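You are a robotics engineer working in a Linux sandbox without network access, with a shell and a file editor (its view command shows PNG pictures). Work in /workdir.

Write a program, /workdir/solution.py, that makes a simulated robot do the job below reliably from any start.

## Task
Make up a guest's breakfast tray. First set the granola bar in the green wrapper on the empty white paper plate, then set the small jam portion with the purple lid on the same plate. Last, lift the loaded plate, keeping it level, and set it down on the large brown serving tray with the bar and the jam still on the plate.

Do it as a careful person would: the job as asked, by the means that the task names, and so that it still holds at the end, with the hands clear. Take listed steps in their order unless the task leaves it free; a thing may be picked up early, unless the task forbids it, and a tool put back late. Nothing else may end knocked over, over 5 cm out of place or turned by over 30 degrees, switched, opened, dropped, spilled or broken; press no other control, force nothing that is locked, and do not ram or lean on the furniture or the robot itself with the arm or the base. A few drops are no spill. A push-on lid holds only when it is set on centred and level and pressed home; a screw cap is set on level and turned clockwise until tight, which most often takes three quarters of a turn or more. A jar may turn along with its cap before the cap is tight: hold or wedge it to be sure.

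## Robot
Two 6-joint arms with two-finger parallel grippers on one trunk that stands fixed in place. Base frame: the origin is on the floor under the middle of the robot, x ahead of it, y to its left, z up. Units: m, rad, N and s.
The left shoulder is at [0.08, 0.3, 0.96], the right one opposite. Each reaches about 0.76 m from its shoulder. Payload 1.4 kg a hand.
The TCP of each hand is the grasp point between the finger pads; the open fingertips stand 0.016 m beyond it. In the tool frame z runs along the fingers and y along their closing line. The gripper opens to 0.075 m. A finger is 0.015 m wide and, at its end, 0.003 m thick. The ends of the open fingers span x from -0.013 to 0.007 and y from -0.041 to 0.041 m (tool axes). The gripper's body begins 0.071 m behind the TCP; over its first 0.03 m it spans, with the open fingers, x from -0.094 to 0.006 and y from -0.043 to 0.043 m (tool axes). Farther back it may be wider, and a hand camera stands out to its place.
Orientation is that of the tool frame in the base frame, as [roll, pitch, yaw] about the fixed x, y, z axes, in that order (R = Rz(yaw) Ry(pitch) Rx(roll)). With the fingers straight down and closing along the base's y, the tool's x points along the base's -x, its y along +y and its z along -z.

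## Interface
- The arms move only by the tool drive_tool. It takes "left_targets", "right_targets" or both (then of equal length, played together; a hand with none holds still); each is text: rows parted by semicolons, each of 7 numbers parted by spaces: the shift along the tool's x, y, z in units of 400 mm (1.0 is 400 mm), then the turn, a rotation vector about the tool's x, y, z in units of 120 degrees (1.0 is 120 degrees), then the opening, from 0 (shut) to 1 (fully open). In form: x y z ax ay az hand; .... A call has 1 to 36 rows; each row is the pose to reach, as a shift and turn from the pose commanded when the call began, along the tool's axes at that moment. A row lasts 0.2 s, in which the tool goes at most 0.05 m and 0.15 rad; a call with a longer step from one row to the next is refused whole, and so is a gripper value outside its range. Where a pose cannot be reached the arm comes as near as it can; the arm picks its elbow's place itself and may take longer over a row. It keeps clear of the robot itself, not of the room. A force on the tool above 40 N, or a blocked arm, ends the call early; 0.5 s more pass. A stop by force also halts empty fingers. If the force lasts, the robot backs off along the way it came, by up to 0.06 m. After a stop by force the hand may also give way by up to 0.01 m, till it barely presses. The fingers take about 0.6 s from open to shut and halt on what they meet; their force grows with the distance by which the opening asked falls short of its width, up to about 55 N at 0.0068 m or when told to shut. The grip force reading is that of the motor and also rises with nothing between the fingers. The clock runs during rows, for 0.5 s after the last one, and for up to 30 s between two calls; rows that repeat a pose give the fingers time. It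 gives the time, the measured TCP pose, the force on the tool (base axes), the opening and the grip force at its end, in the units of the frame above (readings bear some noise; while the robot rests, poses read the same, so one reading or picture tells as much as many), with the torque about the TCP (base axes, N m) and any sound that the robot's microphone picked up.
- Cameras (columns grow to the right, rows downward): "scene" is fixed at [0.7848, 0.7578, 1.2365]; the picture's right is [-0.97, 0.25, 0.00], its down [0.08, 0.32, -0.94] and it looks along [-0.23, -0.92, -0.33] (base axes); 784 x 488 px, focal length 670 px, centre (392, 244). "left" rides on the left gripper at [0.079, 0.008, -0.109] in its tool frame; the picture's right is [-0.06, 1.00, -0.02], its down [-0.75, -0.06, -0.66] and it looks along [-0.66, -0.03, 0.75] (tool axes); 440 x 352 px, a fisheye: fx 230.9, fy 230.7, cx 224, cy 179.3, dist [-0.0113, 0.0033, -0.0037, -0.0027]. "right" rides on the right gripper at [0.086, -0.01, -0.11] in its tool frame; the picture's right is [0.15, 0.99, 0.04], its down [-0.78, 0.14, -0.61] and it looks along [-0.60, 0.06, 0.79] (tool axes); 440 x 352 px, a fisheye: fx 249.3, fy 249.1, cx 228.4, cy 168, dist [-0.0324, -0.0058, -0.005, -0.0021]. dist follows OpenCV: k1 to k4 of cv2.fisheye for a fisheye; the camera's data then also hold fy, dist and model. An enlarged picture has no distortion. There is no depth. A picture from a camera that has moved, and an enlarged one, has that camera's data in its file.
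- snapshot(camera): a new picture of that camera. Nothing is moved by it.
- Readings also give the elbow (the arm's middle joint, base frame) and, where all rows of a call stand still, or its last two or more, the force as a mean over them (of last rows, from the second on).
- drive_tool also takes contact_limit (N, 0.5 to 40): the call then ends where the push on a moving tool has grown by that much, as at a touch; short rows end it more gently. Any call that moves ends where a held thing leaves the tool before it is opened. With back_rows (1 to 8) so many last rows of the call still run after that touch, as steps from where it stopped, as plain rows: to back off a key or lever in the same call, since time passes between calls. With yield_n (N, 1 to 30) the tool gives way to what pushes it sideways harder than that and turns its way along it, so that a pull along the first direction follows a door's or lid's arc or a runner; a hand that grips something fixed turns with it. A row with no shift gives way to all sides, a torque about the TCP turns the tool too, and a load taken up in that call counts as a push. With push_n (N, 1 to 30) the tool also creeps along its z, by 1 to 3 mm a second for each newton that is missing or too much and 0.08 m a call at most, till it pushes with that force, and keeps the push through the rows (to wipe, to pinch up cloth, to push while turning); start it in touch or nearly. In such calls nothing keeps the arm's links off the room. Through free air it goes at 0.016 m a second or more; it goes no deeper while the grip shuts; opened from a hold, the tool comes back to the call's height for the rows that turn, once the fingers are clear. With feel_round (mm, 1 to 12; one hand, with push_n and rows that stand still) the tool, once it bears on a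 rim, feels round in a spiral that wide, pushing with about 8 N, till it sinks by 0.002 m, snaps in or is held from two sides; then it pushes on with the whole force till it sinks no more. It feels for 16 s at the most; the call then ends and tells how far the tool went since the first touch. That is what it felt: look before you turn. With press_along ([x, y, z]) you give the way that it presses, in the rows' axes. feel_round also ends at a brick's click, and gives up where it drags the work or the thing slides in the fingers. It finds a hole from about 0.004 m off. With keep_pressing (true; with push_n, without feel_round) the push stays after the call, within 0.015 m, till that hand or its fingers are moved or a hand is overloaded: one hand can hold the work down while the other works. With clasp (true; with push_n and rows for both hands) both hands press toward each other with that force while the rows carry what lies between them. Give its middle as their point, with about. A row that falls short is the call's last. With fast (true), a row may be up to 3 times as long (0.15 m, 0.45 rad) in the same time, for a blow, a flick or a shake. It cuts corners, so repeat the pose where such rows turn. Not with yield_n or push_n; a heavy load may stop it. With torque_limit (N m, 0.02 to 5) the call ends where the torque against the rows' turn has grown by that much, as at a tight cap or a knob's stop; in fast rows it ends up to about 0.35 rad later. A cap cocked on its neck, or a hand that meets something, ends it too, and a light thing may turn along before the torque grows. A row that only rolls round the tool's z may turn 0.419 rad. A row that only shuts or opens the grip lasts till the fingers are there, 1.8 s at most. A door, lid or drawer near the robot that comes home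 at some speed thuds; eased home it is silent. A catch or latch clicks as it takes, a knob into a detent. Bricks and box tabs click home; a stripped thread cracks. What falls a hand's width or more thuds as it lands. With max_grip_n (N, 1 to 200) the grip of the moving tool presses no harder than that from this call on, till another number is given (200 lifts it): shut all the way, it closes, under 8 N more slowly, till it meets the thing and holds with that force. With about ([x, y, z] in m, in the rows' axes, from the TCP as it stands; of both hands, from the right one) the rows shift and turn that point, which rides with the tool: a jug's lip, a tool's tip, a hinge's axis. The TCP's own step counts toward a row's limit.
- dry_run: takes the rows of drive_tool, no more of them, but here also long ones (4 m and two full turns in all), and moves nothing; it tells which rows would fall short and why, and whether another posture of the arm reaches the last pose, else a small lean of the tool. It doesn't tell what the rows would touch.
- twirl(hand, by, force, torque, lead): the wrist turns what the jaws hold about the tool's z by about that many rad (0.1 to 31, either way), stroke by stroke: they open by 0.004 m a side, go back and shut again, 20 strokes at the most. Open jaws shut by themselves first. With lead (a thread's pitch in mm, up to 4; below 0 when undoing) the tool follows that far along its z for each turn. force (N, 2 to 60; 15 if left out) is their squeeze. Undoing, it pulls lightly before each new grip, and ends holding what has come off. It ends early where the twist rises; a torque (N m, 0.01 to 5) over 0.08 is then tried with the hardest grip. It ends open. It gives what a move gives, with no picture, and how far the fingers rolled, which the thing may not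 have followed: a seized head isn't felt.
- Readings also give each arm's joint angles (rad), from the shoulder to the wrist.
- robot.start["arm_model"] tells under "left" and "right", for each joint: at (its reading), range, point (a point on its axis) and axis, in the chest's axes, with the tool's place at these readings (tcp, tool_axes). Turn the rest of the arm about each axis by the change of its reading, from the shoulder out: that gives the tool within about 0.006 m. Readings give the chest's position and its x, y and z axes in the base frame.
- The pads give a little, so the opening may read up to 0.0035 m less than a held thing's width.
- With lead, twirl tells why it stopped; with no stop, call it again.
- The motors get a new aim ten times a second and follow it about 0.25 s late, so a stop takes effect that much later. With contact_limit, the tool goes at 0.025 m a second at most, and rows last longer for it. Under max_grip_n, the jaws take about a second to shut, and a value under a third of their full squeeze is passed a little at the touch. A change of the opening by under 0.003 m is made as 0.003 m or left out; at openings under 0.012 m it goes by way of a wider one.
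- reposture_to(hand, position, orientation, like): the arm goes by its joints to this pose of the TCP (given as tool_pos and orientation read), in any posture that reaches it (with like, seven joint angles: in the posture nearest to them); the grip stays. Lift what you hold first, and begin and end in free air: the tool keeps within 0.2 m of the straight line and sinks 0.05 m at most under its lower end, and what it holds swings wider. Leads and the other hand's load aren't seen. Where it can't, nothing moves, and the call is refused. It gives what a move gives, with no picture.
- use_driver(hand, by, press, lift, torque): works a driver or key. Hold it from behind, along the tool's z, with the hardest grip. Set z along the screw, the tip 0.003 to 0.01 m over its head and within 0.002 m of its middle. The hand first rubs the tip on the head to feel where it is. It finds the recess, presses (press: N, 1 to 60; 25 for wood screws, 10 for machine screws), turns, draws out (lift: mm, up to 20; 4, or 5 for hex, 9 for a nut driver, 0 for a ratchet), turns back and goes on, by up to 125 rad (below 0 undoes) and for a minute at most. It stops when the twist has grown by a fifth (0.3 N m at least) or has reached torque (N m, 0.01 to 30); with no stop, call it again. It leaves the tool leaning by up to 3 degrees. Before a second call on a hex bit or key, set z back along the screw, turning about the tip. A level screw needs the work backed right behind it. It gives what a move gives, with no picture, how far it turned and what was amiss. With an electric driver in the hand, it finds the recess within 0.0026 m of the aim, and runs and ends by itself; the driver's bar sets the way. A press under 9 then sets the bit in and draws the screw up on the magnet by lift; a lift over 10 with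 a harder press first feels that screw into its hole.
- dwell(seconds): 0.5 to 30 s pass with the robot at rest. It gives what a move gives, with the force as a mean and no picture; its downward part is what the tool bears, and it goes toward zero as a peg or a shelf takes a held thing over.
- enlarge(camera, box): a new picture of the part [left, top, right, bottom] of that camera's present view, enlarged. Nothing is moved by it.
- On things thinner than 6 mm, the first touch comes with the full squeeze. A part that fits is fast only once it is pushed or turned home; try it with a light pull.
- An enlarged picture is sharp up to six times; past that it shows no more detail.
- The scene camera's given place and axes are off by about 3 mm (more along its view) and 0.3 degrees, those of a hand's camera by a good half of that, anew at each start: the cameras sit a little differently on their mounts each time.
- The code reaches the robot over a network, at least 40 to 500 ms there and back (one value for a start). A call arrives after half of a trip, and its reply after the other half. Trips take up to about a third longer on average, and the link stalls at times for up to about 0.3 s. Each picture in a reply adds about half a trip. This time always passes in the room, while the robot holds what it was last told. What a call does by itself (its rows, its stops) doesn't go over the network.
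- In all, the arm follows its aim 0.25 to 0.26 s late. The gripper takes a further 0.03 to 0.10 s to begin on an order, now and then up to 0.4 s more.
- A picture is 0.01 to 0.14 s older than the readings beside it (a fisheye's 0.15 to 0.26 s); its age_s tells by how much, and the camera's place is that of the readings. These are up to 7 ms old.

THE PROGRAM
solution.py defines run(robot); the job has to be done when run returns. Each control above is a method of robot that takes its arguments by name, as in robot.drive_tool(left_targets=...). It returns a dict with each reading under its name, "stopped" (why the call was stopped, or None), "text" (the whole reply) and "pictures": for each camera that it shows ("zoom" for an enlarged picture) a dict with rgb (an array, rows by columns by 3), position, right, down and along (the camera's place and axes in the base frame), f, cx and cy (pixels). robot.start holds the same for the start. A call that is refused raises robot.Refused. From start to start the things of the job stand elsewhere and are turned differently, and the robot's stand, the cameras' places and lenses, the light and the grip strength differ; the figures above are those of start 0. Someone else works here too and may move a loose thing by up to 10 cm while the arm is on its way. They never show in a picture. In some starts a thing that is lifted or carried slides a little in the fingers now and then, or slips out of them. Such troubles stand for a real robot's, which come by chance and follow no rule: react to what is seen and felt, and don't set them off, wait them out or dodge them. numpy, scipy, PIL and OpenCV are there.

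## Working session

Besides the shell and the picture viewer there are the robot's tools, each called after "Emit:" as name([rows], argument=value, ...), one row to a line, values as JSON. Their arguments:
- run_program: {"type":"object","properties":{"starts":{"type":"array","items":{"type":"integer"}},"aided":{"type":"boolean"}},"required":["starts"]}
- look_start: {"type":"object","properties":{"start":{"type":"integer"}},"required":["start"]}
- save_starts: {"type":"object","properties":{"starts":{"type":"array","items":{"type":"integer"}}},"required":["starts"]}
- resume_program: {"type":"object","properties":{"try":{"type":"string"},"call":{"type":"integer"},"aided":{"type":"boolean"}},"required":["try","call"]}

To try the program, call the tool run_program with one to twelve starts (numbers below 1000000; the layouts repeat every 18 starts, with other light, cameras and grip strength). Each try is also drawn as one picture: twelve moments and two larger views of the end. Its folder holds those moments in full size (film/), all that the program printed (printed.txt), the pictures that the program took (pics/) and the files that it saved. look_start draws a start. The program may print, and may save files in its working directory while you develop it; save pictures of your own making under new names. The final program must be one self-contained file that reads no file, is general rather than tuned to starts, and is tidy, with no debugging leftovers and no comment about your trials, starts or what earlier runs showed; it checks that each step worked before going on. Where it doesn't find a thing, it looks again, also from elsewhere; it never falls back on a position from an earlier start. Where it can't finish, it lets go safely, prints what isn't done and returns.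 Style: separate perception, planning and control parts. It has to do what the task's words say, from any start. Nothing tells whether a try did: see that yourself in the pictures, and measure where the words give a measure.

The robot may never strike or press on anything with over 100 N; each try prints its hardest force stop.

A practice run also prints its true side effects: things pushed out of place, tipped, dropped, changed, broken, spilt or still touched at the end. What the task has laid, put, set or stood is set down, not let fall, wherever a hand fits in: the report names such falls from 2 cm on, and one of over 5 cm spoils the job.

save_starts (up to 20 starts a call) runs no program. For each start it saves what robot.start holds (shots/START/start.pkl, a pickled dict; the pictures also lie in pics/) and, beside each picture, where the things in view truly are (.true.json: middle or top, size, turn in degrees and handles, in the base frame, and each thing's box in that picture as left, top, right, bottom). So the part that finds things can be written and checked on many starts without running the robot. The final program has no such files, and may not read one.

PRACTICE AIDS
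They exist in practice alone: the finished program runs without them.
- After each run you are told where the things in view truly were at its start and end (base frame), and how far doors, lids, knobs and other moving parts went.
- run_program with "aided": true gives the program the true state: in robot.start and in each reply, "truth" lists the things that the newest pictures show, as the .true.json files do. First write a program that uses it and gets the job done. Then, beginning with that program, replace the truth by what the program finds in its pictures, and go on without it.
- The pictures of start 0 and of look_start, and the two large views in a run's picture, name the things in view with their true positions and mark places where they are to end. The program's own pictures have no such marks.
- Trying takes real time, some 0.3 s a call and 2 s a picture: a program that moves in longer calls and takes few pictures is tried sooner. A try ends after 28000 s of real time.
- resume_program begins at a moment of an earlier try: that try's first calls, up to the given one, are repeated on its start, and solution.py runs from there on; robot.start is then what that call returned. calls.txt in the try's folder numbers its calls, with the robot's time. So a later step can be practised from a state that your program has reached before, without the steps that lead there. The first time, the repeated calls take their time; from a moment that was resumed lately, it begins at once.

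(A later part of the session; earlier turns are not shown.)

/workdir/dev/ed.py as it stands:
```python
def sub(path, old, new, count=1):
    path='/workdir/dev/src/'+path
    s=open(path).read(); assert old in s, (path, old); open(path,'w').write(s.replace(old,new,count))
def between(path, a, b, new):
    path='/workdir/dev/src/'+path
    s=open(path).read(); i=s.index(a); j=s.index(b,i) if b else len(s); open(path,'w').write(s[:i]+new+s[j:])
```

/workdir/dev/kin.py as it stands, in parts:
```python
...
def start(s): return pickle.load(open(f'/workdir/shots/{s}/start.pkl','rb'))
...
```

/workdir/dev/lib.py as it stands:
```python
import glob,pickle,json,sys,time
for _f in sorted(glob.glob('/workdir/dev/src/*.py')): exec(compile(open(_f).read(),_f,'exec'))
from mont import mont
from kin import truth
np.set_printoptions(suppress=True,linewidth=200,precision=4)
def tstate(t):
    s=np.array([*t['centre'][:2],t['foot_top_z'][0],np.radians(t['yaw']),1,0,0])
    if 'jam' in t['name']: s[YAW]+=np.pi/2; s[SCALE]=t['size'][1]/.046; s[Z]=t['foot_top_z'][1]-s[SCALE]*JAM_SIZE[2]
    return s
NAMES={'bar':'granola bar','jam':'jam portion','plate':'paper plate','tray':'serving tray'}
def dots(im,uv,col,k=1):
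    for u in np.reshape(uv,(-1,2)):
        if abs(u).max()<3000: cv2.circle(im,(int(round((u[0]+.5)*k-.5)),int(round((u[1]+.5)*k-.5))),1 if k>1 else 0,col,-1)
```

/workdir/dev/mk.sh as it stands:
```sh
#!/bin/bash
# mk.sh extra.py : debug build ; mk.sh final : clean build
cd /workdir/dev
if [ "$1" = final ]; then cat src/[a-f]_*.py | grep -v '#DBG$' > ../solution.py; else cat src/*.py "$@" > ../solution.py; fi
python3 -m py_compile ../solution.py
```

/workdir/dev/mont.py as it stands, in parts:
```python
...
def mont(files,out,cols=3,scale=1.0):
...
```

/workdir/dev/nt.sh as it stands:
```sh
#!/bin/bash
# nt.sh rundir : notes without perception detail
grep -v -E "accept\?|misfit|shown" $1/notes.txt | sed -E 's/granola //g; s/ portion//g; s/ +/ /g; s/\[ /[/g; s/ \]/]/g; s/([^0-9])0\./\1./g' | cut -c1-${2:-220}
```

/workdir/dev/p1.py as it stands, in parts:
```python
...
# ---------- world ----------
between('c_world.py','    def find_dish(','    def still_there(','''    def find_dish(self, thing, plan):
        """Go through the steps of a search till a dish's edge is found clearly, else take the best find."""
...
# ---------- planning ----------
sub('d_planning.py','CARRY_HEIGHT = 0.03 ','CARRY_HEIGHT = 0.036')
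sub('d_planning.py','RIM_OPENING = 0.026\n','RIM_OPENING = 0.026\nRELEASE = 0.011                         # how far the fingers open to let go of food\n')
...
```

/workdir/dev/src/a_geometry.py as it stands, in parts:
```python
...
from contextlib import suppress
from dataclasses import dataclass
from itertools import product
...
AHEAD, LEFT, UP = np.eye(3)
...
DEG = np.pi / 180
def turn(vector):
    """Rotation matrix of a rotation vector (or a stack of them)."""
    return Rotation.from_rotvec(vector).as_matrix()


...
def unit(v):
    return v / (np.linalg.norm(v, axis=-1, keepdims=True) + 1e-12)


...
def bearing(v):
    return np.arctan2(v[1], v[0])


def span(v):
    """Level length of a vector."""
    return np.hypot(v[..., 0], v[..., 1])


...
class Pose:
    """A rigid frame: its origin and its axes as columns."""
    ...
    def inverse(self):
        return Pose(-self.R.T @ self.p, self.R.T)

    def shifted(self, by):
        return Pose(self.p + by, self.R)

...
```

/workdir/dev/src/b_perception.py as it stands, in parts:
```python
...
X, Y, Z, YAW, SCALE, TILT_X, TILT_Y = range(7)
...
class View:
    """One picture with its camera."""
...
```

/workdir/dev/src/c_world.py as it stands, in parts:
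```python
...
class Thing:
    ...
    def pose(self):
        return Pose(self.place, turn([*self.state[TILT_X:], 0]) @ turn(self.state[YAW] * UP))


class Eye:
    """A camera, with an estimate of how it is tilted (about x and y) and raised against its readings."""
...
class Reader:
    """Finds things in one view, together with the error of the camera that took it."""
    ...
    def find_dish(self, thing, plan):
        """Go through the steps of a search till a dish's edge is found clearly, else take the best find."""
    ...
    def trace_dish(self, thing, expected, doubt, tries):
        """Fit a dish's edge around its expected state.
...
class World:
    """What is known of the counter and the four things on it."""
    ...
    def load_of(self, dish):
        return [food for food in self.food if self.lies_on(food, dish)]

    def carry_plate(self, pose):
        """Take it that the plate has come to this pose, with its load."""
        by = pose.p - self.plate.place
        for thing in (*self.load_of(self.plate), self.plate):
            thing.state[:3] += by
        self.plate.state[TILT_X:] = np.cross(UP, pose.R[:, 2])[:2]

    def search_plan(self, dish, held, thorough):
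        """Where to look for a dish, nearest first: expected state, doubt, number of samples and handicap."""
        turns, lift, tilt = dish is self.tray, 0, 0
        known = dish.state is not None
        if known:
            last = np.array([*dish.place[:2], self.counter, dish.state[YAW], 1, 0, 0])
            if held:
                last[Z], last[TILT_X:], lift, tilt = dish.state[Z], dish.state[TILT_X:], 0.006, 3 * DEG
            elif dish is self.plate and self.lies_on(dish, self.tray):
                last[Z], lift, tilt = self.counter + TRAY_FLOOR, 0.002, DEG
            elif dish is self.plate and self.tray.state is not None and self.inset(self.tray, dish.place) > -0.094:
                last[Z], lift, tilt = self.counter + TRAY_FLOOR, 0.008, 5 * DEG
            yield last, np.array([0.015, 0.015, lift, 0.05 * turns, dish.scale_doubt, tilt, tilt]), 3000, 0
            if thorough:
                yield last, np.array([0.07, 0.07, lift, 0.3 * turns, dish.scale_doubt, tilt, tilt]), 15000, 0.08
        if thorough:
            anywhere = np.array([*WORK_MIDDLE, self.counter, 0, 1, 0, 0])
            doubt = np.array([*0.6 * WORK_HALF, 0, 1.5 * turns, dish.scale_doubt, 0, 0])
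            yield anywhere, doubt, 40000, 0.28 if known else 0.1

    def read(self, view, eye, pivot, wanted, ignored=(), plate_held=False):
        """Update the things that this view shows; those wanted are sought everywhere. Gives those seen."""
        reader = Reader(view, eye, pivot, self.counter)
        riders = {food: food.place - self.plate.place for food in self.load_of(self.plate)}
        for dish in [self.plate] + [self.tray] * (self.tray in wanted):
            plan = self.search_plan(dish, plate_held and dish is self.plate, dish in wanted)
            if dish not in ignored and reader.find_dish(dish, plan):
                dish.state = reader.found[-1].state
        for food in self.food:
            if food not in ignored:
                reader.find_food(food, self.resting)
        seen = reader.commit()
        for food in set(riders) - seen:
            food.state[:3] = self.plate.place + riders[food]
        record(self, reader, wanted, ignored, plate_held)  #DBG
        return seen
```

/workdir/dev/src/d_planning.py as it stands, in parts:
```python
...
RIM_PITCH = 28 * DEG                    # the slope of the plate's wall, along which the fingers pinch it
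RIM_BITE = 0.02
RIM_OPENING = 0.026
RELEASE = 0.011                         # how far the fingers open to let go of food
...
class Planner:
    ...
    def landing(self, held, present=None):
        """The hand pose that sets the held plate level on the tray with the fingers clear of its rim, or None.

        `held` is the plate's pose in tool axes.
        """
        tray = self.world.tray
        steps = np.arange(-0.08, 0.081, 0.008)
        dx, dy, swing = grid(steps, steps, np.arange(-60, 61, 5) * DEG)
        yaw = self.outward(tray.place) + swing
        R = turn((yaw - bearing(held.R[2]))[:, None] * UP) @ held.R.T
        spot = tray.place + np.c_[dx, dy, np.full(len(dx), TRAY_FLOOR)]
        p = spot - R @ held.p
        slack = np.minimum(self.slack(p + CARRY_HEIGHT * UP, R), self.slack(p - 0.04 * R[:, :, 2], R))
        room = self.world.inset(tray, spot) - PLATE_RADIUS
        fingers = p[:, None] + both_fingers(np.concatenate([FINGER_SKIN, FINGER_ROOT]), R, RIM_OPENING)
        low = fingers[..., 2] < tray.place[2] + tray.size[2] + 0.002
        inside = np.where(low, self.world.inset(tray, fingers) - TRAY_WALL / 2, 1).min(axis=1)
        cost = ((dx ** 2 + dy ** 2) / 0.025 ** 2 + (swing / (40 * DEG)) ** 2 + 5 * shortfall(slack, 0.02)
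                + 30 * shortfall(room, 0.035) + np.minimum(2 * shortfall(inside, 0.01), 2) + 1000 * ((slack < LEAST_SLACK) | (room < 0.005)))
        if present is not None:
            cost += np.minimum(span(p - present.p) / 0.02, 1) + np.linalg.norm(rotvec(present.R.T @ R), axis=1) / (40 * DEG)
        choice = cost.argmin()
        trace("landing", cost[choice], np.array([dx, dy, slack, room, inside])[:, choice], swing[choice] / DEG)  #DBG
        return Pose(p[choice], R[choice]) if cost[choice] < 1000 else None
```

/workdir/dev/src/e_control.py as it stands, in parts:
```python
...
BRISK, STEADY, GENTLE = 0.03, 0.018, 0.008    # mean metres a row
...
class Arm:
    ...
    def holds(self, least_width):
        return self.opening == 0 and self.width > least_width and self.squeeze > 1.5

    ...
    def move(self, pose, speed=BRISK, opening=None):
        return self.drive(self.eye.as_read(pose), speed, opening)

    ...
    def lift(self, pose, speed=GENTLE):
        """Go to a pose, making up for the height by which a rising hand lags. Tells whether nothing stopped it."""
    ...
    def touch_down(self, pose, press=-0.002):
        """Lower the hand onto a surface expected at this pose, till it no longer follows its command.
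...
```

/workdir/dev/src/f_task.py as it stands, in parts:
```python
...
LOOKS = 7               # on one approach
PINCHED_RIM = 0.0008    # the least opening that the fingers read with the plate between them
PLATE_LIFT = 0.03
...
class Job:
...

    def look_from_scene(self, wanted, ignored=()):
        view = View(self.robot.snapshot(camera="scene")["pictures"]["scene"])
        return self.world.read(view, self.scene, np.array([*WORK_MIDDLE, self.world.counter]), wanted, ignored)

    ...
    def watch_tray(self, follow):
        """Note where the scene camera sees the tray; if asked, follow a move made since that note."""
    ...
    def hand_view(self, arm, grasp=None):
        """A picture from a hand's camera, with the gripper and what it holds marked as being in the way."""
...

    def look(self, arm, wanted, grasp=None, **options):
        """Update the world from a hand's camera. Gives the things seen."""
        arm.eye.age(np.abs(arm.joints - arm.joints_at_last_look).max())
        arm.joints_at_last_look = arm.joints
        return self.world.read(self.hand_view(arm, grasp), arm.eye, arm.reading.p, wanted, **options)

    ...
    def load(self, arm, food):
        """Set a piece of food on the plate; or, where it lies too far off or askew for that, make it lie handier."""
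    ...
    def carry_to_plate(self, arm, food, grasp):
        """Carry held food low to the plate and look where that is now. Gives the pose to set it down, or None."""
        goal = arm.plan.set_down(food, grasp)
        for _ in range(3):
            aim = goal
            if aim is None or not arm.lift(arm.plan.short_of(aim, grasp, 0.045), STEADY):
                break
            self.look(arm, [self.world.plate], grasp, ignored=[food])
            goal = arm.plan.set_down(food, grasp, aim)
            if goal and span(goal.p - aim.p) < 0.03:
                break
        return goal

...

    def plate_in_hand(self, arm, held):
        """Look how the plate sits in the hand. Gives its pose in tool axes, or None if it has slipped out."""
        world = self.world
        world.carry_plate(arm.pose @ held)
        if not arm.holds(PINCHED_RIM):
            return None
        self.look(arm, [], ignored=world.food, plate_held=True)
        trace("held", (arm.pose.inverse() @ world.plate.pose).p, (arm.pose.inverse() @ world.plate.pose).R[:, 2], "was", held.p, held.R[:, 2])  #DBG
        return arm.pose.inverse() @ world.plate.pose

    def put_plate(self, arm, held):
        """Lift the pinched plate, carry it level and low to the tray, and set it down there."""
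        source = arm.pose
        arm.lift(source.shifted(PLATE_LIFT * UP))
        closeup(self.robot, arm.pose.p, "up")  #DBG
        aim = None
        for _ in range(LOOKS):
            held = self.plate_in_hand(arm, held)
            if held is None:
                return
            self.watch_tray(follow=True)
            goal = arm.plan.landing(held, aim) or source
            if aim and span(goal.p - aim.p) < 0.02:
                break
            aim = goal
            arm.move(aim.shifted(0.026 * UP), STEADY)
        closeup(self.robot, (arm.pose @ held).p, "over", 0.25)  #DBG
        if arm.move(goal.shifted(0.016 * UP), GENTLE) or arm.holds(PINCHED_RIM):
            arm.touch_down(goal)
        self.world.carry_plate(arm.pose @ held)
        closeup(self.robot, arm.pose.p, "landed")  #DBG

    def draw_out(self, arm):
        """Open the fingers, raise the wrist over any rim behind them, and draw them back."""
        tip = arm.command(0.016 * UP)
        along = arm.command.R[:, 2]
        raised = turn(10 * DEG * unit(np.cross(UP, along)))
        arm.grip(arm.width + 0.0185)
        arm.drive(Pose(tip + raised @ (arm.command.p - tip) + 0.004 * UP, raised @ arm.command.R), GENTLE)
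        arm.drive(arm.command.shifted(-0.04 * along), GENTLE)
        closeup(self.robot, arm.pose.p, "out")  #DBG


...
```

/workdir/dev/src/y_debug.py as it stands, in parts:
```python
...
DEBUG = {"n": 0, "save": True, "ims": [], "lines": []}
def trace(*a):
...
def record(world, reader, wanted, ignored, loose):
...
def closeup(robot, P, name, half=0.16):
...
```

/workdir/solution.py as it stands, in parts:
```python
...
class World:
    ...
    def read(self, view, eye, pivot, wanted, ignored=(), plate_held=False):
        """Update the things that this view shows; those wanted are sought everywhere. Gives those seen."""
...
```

View /workdir/dev/m1.png

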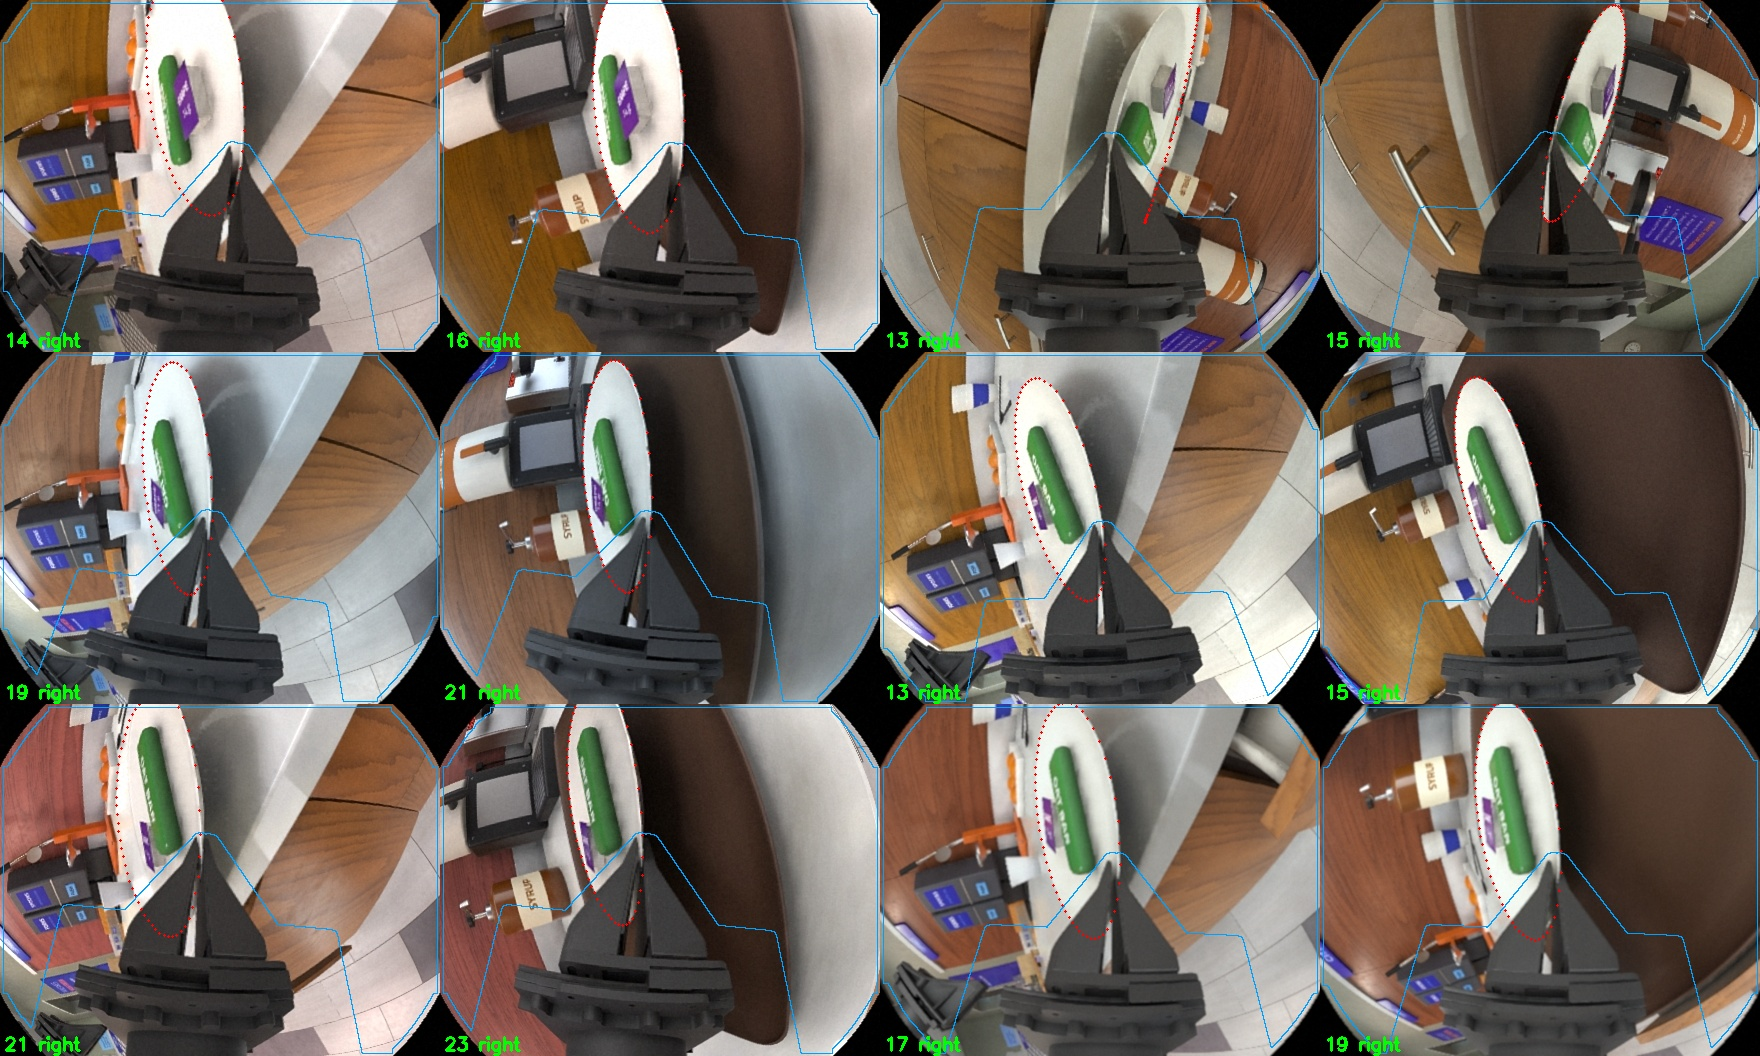

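```bash
cd /workdir/dev && cat > p2.py <<'EOF'
from ed import *
sub('c_world.py','def search_plan(self, dish, held, thorough):','def search_plan(self, dish, thorough):')
sub('c_world.py','''            if held:
                last[Z], last[TILT_X:], lift, tilt = dish.state[Z], dish.state[TILT_X:], 0.006, 3 * DEG
            elif dish is self.plate and self.lies_on''','''            if dish is self.plate and self.lies_on''')
sub('c_world.py','ignored=(), plate_held=False):','ignored=()):')
sub('c_world.py','''            plan = self.search_plan(dish, plate_held and dish is self.plate, dish in wanted)
            if dish not in ignored and reader.find_dish(dish, plan):''','''            if dish not in ignored and reader.find_dish(dish, self.search_plan(dish, dish in wanted)):''')
sub('c_world.py','''        record(self, reader, wanted, ignored, plate_held)  #DBG
        return seen
''','''        record(self, reader, wanted, ignored, None)  #DBG
        return seen

    def read_held_plate(self, view, hand, held):
        """The plate's pose in tool axes: `held`, unless it is clearly seen to have swivelled or slid in the pinch."""
        about_pinch = (hand @ held).shifted(-hand.p)
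        plate = replace(self.plate, shape=about_pinch(self.plate.shape))
        reader = Reader(view, Eye("hand", [0.2 * DEG, 0.2 * DEG, 0.001]), hand.p, self.counter)
        doubt = np.array([0.004, 0.004, 0.003, 4 * DEG, 0, 2.5 * DEG, 2.5 * DEG])
        sighting, _, shown, traced = reader.trace_dish(plate, np.array([*hand.p, 0, 1, 0, 0]), doubt, 3000)
        plate.state = sighting.state
        reader.found = [sighting]; trace("held shown", shown, "traced", traced); record(self, reader, [], [], (hand.p, hand.R, held.p, held.R))  #DBG
        return hand.inverse() @ plate.pose @ about_pinch if traced > max(0.75 * shown, 0.3) else held
''')
between('f_task.py','    def plate_in_hand(','    def put_plate(','')
between('f_task.py','    def put_plate(','    def draw_out(','''    def put_plate(self, arm, held):
        """Lift the pinched plate, carry it level and low to the tray, and set it down there.

        `held` is its pose in tool axes.
        """
        source, aim = arm.pose, None
        arm.lift(source.shifted(PLATE_LIFT * UP))
        closeup(self.robot, arm.pose.p, "up")  #DBG
        for _ in range(LOOKS):
            if not arm.holds(PINCHED_RIM):
                break
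            held = self.world.read_held_plate(self.hand_view(arm), arm.reading, held)
            trace("held", held.p, held.R[:, 2])  #DBG
            self.watch_tray(follow=True)
            goal = arm.plan.landing(held, aim) or source
            if aim and span(goal.p - aim.p) < 0.02:
                closeup(self.robot, (arm.pose @ held).p, "over", 0.25)  #DBG
                arm.move(goal.shifted(0.016 * UP), GENTLE)
                break
            aim = goal
            arm.move(aim.shifted(PLATE_LIFT * UP), STEADY)
        if arm.holds(PINCHED_RIM):
            arm.touch_down(goal)
        self.world.carry_plate(arm.pose @ held)
        closeup(self.robot, arm.pose.p, "landed")  #DBG

''')
sub('f_task.py','def look(self, arm, wanted, grasp=None, **options):','def look(self, arm, wanted, ignored=(), grasp=None):')
sub('f_task.py','arm.reading.p, wanted, **options)','arm.reading.p, wanted, ignored)')
sub('f_task.py','self.look(arm, [self.world.plate], grasp, ignored=[food])','self.look(arm, [self.world.plate], [food], grasp)')
sub('f_task.py','self.world.carry_plate(arm.pose @ held)','self.world.carry_plate(arm.pose(held.p))')
between('c_world.py','    def carry_plate(','    def search_plan(','''    def carry_plate(self, place):
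        """Take it that the plate has come to this place, with its load."""
        by = place - self.plate.place
        for thing in (*self.load_of(self.plate), self.plate):
            thing.state[:3] += by

''')
sub('d_planning.py','''        R = turn((yaw - bearing(held.R[2]))[:, None] * UP) @ held.R.T
''','''        R = turn(yaw[:, None] * UP) @ turn(-LOADED_DROOP * LEFT) @ turn(-bearing(held.R[2]) * UP) @ held.R.T
''')
sub('d_planning.py','RIM_BITE = 0.02\n','LOADED_DROOP = 1.5 * DEG                # how far the wrist gives under the plate\nRIM_BITE = 0.02\n')
EOF
python3 p2.py && ./mk.sh && cat > t8.py <<'EOF'
from lib import *
DEBUG['save']=False
ims=[]
for s,n,sg in ((0,14,-1),(3,13,1),(7,21,-1),(4,19,-1),(0,16,-1),(3,15,1),(7,23,-1),(8,17,-1)):
    D=pickle.load(open(f'../runs/014_start{s}/look{n:02d}.pkl','rb'));v=View(D['pic']);v.hidden=D['hidden']
    st=pickle.load(open(f'../shots/{s}/start.pkl','rb'))
    h0=Pose(np.array(st['right_tool_pos']),Rotation.from_euler('xyz',st['right_orientation']).as_matrix())
    hand=v.camera@(h0.inverse()@View(st['pictures']['right']).camera).inverse()
    nrm=unit(np.array([-.01,.891*sg,-.453]));x=unit(np.cross([0,0,1.],nrm))
    held=Pose(np.array([0,.031*sg,.0965]),np.array([x,np.cross(nrm,x),nrm]).T)
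    w=World(.96);w.counter=D['before']['counter'];DEBUG['lines'].clear()
    r=w.read_held_plate(v,hand,held);print(s,n,DEBUG['lines'][0],r.p,r.R[:,2]);ims.append(DEBUG['ims'][-1])
mont(ims,'m1.png',4,.8)
EOF
python3 t8.py
```

```text
Traceback (most recent call last):
  File "/workdir/dev/t8.py", line 12, in <module>
    r=w.read_held_plate(v,hand,held);print(s,n,DEBUG['lines'][0],r.p,r.R[:,2]);ims.append(DEBUG['ims'][-1])
  File "/workdir/dev/src/c_world.py", line 291, in read_held_plate
    plate = replace(self.plate, shape=about_pinch(self.plate.shape))
            ^^^^^^^
NameError: name 'replace' is not defined
```

Emit:
run_program(starts=[9,10,11,12,13,14,15,16,17], aided=true)

```text
start 9: the program crashed; ended at 123 s after 100 calls; force stops 0; side effects: bench plate is still touched; picture: runs/015_start9/film.png
truly, at the start (base frame, m): granola bar middle [0.678, 0.293, 0.866], turned -61.0 degrees; paper plate middle [0.548, 0.037, 0.866], turned 9.0 degrees; jam portion middle [0.554, 0.334, 0.865], turned 75.0 degrees; serving tray middle [0.616, -0.345, 0.867], turned -66.0 degrees; upper cutlery drawer middle [0.644, -0.497, 0.648], slid to 0.0 (shut 0.0, open 0.42)
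truly, at the end (base frame, m): granola bar middle [0.539, 0.005, 0.896], turned -34.0 degrees; paper plate middle [0.546, 0.032, 0.892], turned 8.0 degrees; jam portion middle [0.571, 0.062, 0.896], turned 19.0 degrees; serving tray middle [0.616, -0.345, 0.867], turned -66.0 degrees; plastic cup middle [0.775, 0.467, 0.902], turned 31.0 degrees
truly, parts that move: upper cutlery drawer slides from 0 (shut) to 420 (open) mm: 0 at the start, 0 to 0 on the way, 0 at the end; crockery cupboard door turns from 0 (shut) to 100 (open) degrees: 0 at the start, 0 to 0 on the way, 0 at the end
Traceback (most recent call last):
  File "solution.py", line 1392, in run
    job.carry_out()
    ~~~~~~~~~~~~~^^
  File "solution.py", line 1119, in carry_out
    self.serve(arm)
    ~~~~~~~~~~^^^^^
  File "solution.py", line 1312, in serve
    self.put_plate(arm, arm.pose.inverse() @ self.world.plate.pose)
    ~~~~~~~~~~~~~~^^^^^^^^^^^^^^^^^^^^^^^^^^^^^^^^^^^^^^^^^^^^^^^^^
  File "solution.py", line 1363, in put_plate
    held = self.world.read_held_plate(self.hand_view(arm), arm.reading, held)
  File "solution.py", line 663, in read_held_plate
    plate = replace(self.plate, shape=about_pinch(self.plate.shape))
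            ^^^^^^^
NameError: name 'replace' is not defined

start 10: the program crashed; ended at 110 s after 100 calls; force stops 0; side effects: bench plate is still touched; picture: runs/015_start10/film.png
truly, at the start (base frame, m): granola bar middle [0.523, 0.32, 0.869], turned 95.0 degrees; paper plate middle [0.532, 0.009, 0.87], turned 1.0 degrees; jam portion middle [0.524, 0.189, 0.868], turned -114.0 degrees; serving tray middle [0.692, -0.327, 0.87], turned 78.0 degrees; upper cutlery drawer middle [0.671, -0.501, 0.652], slid to 0.0 (shut 0.0, open 0.42)
truly, at the end (base frame, m): granola bar middle [0.517, -0.018, 0.901], turned 148.0 degrees; paper plate middle [0.528, 0.006, 0.895], turned 2.0 degrees; jam portion middle [0.533, 0.039, 0.898], turned -144.0 degrees; serving tray middle [0.692, -0.327, 0.87], turned 78.0 degrees; plastic cup middle [0.762, 0.443, 0.906], turned 40.0 degrees
truly, parts that move: upper cutlery drawer slides from 0 (shut) to 420 (open) mm: 0 at the start, 0 to 0 on the way, 0 at the end; crockery cupboard door turns from 0 (shut) to 100 (open) degrees: 0 at the start, 0 to 0 on the way, 0 at the end
Traceback (most recent call last):
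  File "solution.py", line 1392, in run
    job.carry_out()
    ~~~~~~~~~~~~~^^
  File "solution.py", line 1119, in carry_out
    self.serve(arm)
    ~~~~~~~~~~^^^^^
  File "solution.py", line 1312, in serve
    self.put_plate(arm, arm.pose.inverse() @ self.world.plate.pose)
    ~~~~~~~~~~~~~~^^^^^^^^^^^^^^^^^^^^^^^^^^^^^^^^^^^^^^^^^^^^^^^^^
  File "solution.py", line 1363, in put_plate
    held = self.world.read_held_plate(self.hand_view(arm), arm.reading, held)
  File "solution.py", line 663, in read_held_plate
    plate = replace(self.plate, shape=about_pinch(self.plate.shape))
            ^^^^^^^
NameError: name 'replace' is not defined

start 11: the program crashed; ended at 125 s after 89 calls; force stops 0; side effects: bench plate is still touched; picture: runs/015_start11/film.png
truly, at the start (base frame, m): granola bar middle [0.653, 0.269, 0.883], turned 35.0 degrees; paper plate middle [0.597, -0.031, 0.883], turned 172.0 degrees; jam portion middle [0.581, 0.127, 0.881], turned -84.0 degrees; serving tray middle [0.699, -0.378, 0.884], turned -79.0 degrees; crockery cupboard door middle [0.562, 0.192, 0.49], turned to 0.0 degrees (shut 0.0, open 100.0); upper cutlery drawer middle [0.698, -0.538, 0.665], slid to 0.0 (shut 0.0, open 0.42)
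truly, at the end (base frame, m): granola bar middle [0.595, -0.001, 0.913], turned -15.0 degrees; paper plate middle [0.594, -0.031, 0.91], turned 173.0 degrees; jam portion middle [0.562, -0.053, 0.914], turned -87.0 degrees; serving tray middle [0.699, -0.378, 0.884], turned -79.0 degrees; plastic cup middle [0.892, 0.356, 0.92], turned 71.0 degrees
truly, parts that move: crockery cupboard door turns from 0 (shut) to 100 (open) degrees: 0 at the start, 0 to 0 on the way, 0 at the end; upper cutlery drawer slides from 0 (shut) to 420 (open) mm: 0 at the start, 0 to 0 on the way, 0 at the end
Traceback (most recent call last):
  File "solution.py", line 1392, in run
    job.carry_out()
    ~~~~~~~~~~~~~^^
  File "solution.py", line 1119, in carry_out
    self.serve(arm)
    ~~~~~~~~~~^^^^^
  File "solution.py", line 1312, in serve
    self.put_plate(arm, arm.pose.inverse() @ self.world.plate.pose)
    ~~~~~~~~~~~~~~^^^^^^^^^^^^^^^^^^^^^^^^^^^^^^^^^^^^^^^^^^^^^^^^^
  File "solution.py", line 1363, in put_plate
    held = self.world.read_held_plate(self.hand_view(arm), arm.reading, held)
  File "solution.py", line 663, in read_held_plate
    plate = replace(self.plate, shape=about_pinch(self.plate.shape))
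            ^^^^^^^
NameError: name 'replace' is not defined

start 12: the program crashed; ended at 108 s after 92 calls; force stops 0; side effects: bench plate is still touched; picture: runs/015_start12/film.png
truly, at the start (base frame, m): granola bar middle [0.62, 0.213, 0.88], turned 31.0 degrees; paper plate middle [0.54, -0.074, 0.881], turned -19.0 degrees; jam portion middle [0.598, 0.079, 0.879], turned -147.0 degrees; serving tray middle [0.578, -0.497, 0.881], turned -92.0 degrees; upper cutlery drawer middle [0.601, -0.593, 0.662], slid to 0.0 (shut 0.0, open 0.42); crockery cupboard door middle [0.523, 0.146, 0.488], turned to 0.0 degrees (shut 0.0, open 100.0)
truly, at the end (base frame, m): granola bar middle [0.549, -0.053, 0.911], turned -32.0 degrees; paper plate middle [0.536, -0.079, 0.906], turned -20.0 degrees; jam portion middle [0.511, -0.102, 0.91], turned -114.0 degrees; serving tray middle [0.578, -0.497, 0.881], turned -92.0 degrees; plastic cup middle [0.859, 0.333, 0.915], turned 71.0 degrees
truly, parts that move: upper cutlery drawer slides from 0 (shut) to 420 (open) mm: 0 at the start, 0 to 0 on the way, 0 at the end; crockery cupboard door turns from 0 (shut) to 100 (open) degrees: 0 at the start, 0 to 0 on the way, 0 at the end
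Traceback (most recent call last):
  File "solution.py", line 1392, in run
    job.carry_out()
    ~~~~~~~~~~~~~^^
  File "solution.py", line 1119, in carry_out
    self.serve(arm)
    ~~~~~~~~~~^^^^^
  File "solution.py", line 1312, in serve
    self.put_plate(arm, arm.pose.inverse() @ self.world.plate.pose)
    ~~~~~~~~~~~~~~^^^^^^^^^^^^^^^^^^^^^^^^^^^^^^^^^^^^^^^^^^^^^^^^^
  File "solution.py", line 1363, in put_plate
    held = self.world.read_held_plate(self.hand_view(arm), arm.reading, held)
  File "solution.py", line 663, in read_held_plate
    plate = replace(self.plate, shape=about_pinch(self.plate.shape))
            ^^^^^^^
NameError: name 'replace' is not defined

start 13: the program crashed; ended at 122 s after 104 calls; force stops 0; side effects: bench plate is still touched; picture: runs/015_start13/film.png
truly, at the start (base frame, m): granola bar middle [0.68, 0.302, 0.882], turned 128.0 degrees; paper plate middle [0.584, 0.091, 0.882], turned 10.0 degrees; jam portion middle [0.558, 0.26, 0.881], turned -14.0 degrees; serving tray middle [0.701, -0.235, 0.883], turned 94.0 degrees; crockery cupboard door middle [0.445, 0.267, 0.49], turned to 16.9 degrees (shut 0.0, open 100.0); upper cutlery drawer middle [0.75, -0.424, 0.664], slid to 0.0 (shut 0.0, open 0.42)
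truly, at the end (base frame, m): granola bar middle [0.591, 0.112, 0.908], turned 151.0 degrees; paper plate middle [0.584, 0.09, 0.904], turned 11.0 degrees; jam portion middle [0.545, 0.066, 0.909], turned 12.0 degrees; serving tray middle [0.701, -0.235, 0.883], turned 94.0 degrees; mug middle [0.669, 0.131, 0.555], turned -57.0 degrees; plastic cup middle [0.83, 0.461, 0.918], turned 56.0 degrees
truly, parts that move: crockery cupboard door turns from 0 (shut) to 100 (open) degrees: 16.9 at the start, 16.9 to 16.9 on the way, 16.9 at the end; upper cutlery drawer slides from 0 (shut) to 420 (open) mm: 0 at the start, 0 to 0 on the way, 0 at the end
Traceback (most recent call last):
  File "solution.py", line 1392, in run
    job.carry_out()
    ~~~~~~~~~~~~~^^
  File "solution.py", line 1119, in carry_out
    self.serve(arm)
    ~~~~~~~~~~^^^^^
  File "solution.py", line 1312, in serve
    self.put_plate(arm, arm.pose.inverse() @ self.world.plate.pose)
    ~~~~~~~~~~~~~~^^^^^^^^^^^^^^^^^^^^^^^^^^^^^^^^^^^^^^^^^^^^^^^^^
  File "solution.py", line 1363, in put_plate
    held = self.world.read_held_plate(self.hand_view(arm), arm.reading, held)
  File "solution.py", line 663, in read_held_plate
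    plate = replace(self.plate, shape=about_pinch(self.plate.shape))
            ^^^^^^^
NameError: name 'replace' is not defined

start 14: the program crashed; ended at 149 s after 115 calls; force stops 0; side effects: bench plate is still touched; picture: runs/015_start14/film.png
truly, at the start (base frame, m): granola bar middle [0.6, 0.286, 0.876], turned -178.0 degrees; paper plate middle [0.583, -0.004, 0.876], turned -106.0 degrees; jam portion middle [0.568, 0.206, 0.874], turned -121.0 degrees; serving tray middle [0.725, -0.353, 0.877], turned -104.0 degrees; upper cutlery drawer middle [0.671, -0.489, 0.658], slid to 0.0 (shut 0.0, open 0.42); crockery cupboard door middle [0.545, 0.243, 0.483], turned to 0.0 degrees (shut 0.0, open 100.0)
truly, at the end (base frame, m): granola bar middle [0.558, -0.022, 0.906], turned 152.0 degrees; paper plate middle [0.579, -0.007, 0.9], turned -105.0 degrees; jam portion middle [0.585, 0.032, 0.901], turned -125.0 degrees; serving tray middle [0.725, -0.353, 0.877], turned -104.0 degrees; plastic cup middle [0.833, 0.486, 0.915], turned 37.0 degrees
truly, parts that move: upper cutlery drawer slides from 0 (shut) to 420 (open) mm: 0 at the start, 0 to 0 on the way, 0 at the end; crockery cupboard door turns from 0 (shut) to 100 (open) degrees: 0 at the start, 0 to 0 on the way, 0 at the end
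Traceback (most recent call last):
  File "solution.py", line 1392, in run
    job.carry_out()
    ~~~~~~~~~~~~~^^
  File "solution.py", line 1119, in carry_out
    self.serve(arm)
    ~~~~~~~~~~^^^^^
  File "solution.py", line 1312, in serve
    self.put_plate(arm, arm.pose.inverse() @ self.world.plate.pose)
    ~~~~~~~~~~~~~~^^^^^^^^^^^^^^^^^^^^^^^^^^^^^^^^^^^^^^^^^^^^^^^^^
  File "solution.py", line 1363, in put_plate
    held = self.world.read_held_plate(self.hand_view(arm), arm.reading, held)
  File "solution.py", line 663, in read_held_plate
    plate = replace(self.plate, shape=about_pinch(self.plate.shape))
            ^^^^^^^
NameError: name 'replace' is not defined

start 15: the program crashed; ended at 128 s after 98 calls; force stops 0; side effects: bench plate is still touched; picture: runs/015_start15/film.png
truly, at the start (base frame, m): granola bar middle [0.624, 0.203, 0.878], turned -142.0 degrees; paper plate middle [0.621, 0.02, 0.878], turned 12.0 degrees; jam portion middle [0.724, 0.186, 0.876], turned 83.0 degrees; serving tray middle [0.729, -0.314, 0.879], turned -81.0 degrees; upper cutlery drawer middle [0.666, -0.495, 0.66], slid to 0.0498 (shut 0.0, open 0.42); plastic fork tray middle [0.755, -0.357, 0.636], turned -93.0 degrees
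truly, at the end (base frame, m): granola bar middle [0.606, -0.005, 0.905], turned 162.0 degrees; paper plate middle [0.618, 0.017, 0.899], turned 13.0 degrees; jam portion middle [0.62, 0.05, 0.901], turned 54.0 degrees; serving tray middle [0.729, -0.314, 0.879], turned -81.0 degrees
truly, parts that move: upper cutlery drawer slides from 0 (shut) to 420 (open) mm: 49.8 at the start, 49.8 to 49.8 on the way, 49.8 at the end; crockery cupboard door turns from 0 (shut) to 100 (open) degrees: 0 at the start, 0 to 0 on the way, 0 at the end
Traceback (most recent call last):
  File "solution.py", line 1392, in run
    job.carry_out()
    ~~~~~~~~~~~~~^^
  File "solution.py", line 1119, in carry_out
    self.serve(arm)
    ~~~~~~~~~~^^^^^
  File "solution.py", line 1312, in serve
    self.put_plate(arm, arm.pose.inverse() @ self.world.plate.pose)
    ~~~~~~~~~~~~~~^^^^^^^^^^^^^^^^^^^^^^^^^^^^^^^^^^^^^^^^^^^^^^^^^
  File "solution.py", line 1363, in put_plate
    held = self.world.read_held_plate(self.hand_view(arm), arm.reading, held)
  File "solution.py", line 663, in read_held_plate
    plate = replace(self.plate, shape=about_pinch(self.plate.shape))
            ^^^^^^^
NameError: name 'replace' is not defined

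start 16: the program crashed; ended at 144 s after 95 calls; force stops 0; side effects: bench plate is still touched; picture: runs/015_start16/film.png
truly, at the start (base frame, m): granola bar middle [0.591, 0.404, 0.881], turned 103.0 degrees; paper plate middle [0.598, 0.04, 0.881], turned -6.0 degrees; jam portion middle [0.688, 0.201, 0.88], turned 95.0 degrees; serving tray middle [0.738, -0.285, 0.882], turned 96.0 degrees
truly, at the end (base frame, m): granola bar middle [0.584, 0.021, 0.911], turned 160.0 degrees; paper plate middle [0.596, 0.038, 0.905], turned -5.0 degrees; jam portion middle [0.613, 0.076, 0.906], turned 56.0 degrees; serving tray middle [0.738, -0.285, 0.882], turned 96.0 degrees; plastic cup middle [0.817, 0.425, 0.92], turned 66.0 degrees; mug middle [0.686, 0.054, 0.553], turned -80.0 degrees
Traceback (most recent call last):
  File "solution.py", line 1392, in run
    job.carry_out()
    ~~~~~~~~~~~~~^^
  File "solution.py", line 1119, in carry_out
    self.serve(arm)
    ~~~~~~~~~~^^^^^
  File "solution.py", line 1312, in serve
    self.put_plate(arm, arm.pose.inverse() @ self.world.plate.pose)
    ~~~~~~~~~~~~~~^^^^^^^^^^^^^^^^^^^^^^^^^^^^^^^^^^^^^^^^^^^^^^^^^
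  File "solution.py", line 1363, in put_plate
    held = self.world.read_held_plate(self.hand_view(arm), arm.reading, held)
  File "solution.py", line 663, in read_held_plate
    plate = replace(self.plate, shape=about_pinch(self.plate.shape))
            ^^^^^^^
NameError: name 'replace' is not defined

start 17: the program crashed; ended at 181 s after 120 calls; force stops 0; side effects: bench plate is still touched; picture: runs/015_start17/film.png
truly, at the start (base frame, m): granola bar middle [0.581, 0.39, 0.865], turned -42.0 degrees; paper plate middle [0.633, 0.096, 0.865], turned -1.0 degrees; jam portion middle [0.574, 0.288, 0.864], turned 25.0 degrees; serving tray middle [0.755, -0.33, 0.866], turned 178.0 degrees
truly, at the end (base frame, m): granola bar middle [0.607, 0.069, 0.897], turned -37.0 degrees; paper plate middle [0.631, 0.095, 0.891], turned 0.0 degrees; jam portion middle [0.62, 0.125, 0.893], turned 51.0 degrees; serving tray middle [0.755, -0.33, 0.866], turned 178.0 degrees
truly, parts that move: crockery cupboard door turns from 0 (shut) to 100 (open) degrees: 13.5 at the start, 13.5 to 13.5 on the way, 13.5 at the end
Traceback (most recent call last):
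  File "solution.py", line 1392, in run
    job.carry_out()
    ~~~~~~~~~~~~~^^
  File "solution.py", line 1119, in carry_out
    self.serve(arm)
    ~~~~~~~~~~^^^^^
  File "solution.py", line 1312, in serve
    self.put_plate(arm, arm.pose.inverse() @ self.world.plate.pose)
    ~~~~~~~~~~~~~~^^^^^^^^^^^^^^^^^^^^^^^^^^^^^^^^^^^^^^^^^^^^^^^^^
  File "solution.py", line 1363, in put_plate
    held = self.world.read_held_plate(self.hand_view(arm), arm.reading, held)
  File "solution.py", line 663, in read_held_plate
    plate = replace(self.plate, shape=about_pinch(self.plate.shape))
            ^^^^^^^
NameError: name 'replace' is not defined
```

```bash
cd /workdir/dev && sed -i 's/^from dataclasses import dataclass/from dataclasses import dataclass, replace/' src/a_geometry.py && cat > chk.py <<'EOF'
import dis,builtins,types,sys,re
src=open('/workdir/solution.py').read(); code=compile(src,'s','exec'); g={}; exec(code,g)
used=set();attrs=set()
def walk(c):
    for i in dis.get_instructions(c):
        if i.opname=='LOAD_GLOBAL' and i.argval not in g and not hasattr(builtins,i.argval): print('UNDEFINED',i.argval,c.co_name)
    for k in c.co_consts:
        if isinstance(k,types.CodeType): walk(k)
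walk(code)
if len(sys.argv)>1:
    for n in sorted(set(g)|set(re.findall(r'def (\w+)',src))|set(re.findall(r'self\.(\w+)',src))):
        if not n.startswith('__') and len(re.findall(r'\b'+n+r'\b',src))<2: print('UNUSED',n)
EOF
sed -i 's#python3 -m py_compile ../solution.py#python3 chk.py $([ "$1" = final ] \&\& echo all)#' mk.sh && ./mk.sh && python3 t8.py
cat > sm.sh <<'EOF'
#!/bin/bash
# sm.sh rundirs : events only
for d in "$@"; do echo "--- $d"; /workdir/dev/nt.sh $d 230 | grep -E "^(==|hook|aside|REPO)|stopped|reach|TRUTH ..(up|over|set)" | sed -E 's/\| tray.*//; s/lag.*stopped in row/STOP/; s/; the comm.*//' | awk '/^TRUTH ..(up|over)/{split($0,a,"|"); for(i in a) if(a[i]~/plat/) printf "%s%s; ", $2, a[i]; next} /^==/{printf "%s; ", $0; next} {print}'; echo; done
EOF
chmod +x sm.sh; cd ..; dev/sm.sh runs/015_start{14,16,17}
```

```text
0 14 held shown 0.5 traced 0.1964 [ 0.     -0.031   0.0965] [-0.01   -0.8914 -0.4532]
3 13 held shown 0.6333 traced 0.3136 [0.     0.031  0.0965] [-0.01    0.8914 -0.4532]
7 21 held shown 0.5 traced 0.2894 [ 0.     -0.031   0.0965] [-0.01   -0.8914 -0.4532]
4 19 held shown 0.6833 traced 0.4856 [ 0.     -0.031   0.0965] [-0.01   -0.8914 -0.4532]
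0 16 held shown 0.5167 traced 0.4842 [ 0.0003 -0.0357  0.0932] [ 0.0012 -0.8705 -0.4925]
3 15 held shown 0.65 traced 0.5719 [-0.0074  0.0303  0.0969] [-0.036   0.8887 -0.4573]
7 23 held shown 0.5 traced 0.4579 [-0.0023 -0.0354  0.0955] [-0.0658 -0.8793 -0.4719]
8 17 held shown 0.6333 traced 0.532 [-0.0003 -0.0351  0.0949] [ 0.0047 -0.8792 -0.4764]
--- runs/015_start14
== bar left; l t 32.1 true [.5976 .2913 .9347] STOP 1 (left hand): the held thing left the tool
== bar left; == put bar; TRUTH 04set | bar [.561, -.02, .885] y151 t0 | plat [.583, -.004, .876] y-106 t0 | port [.568, .206, .874] y-121 t0 
== jam left; == put jam; TRUTH 07set | bar [.562, -.02, .881] y151 t0 | plat [.583, -.004, .876] y-106 t0 | port [.589, .033, .88] y-127 t1 
== plate right; == put plate; 10up plat [.579, -.007, .9] y-105 t3 ; 
--- runs/015_start16
== bar left; == put bar; TRUTH 03set | bar [.586, .016, .886] y152 t1 | plat [.598, .04, .881] y-6 t0 | port [.688, .201, .88] y95 t0 
== jam left; == put jam; TRUTH 06set | bar [.586, .016, .886] y152 t0 | plat [.598, .04, .881] y-6 t0 | port [.62, .066, .885] y46 t0 
== plate right; == put plate; 09up plat [.596, .038, .905] y-5 t4 ; 
--- runs/015_start17
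== bar left; == put bar; TRUTH 03set | bar [.615, .068, .871] y-33 t1 | plat [.633, .096, .865] y-1 t0 | port [.574, .288, .864] y25 t0 
== jam left; == jam left; == put jam; TRUTH 07set | bar [.614, .069, .87] y-34 t0 | plat [.633, .096, .865] y-1 t0 | port [.634, .13, .87] y48 t2 
== plate right; == put plate; 10up plat [.631, .095, .891] y0 t3 ; 
```

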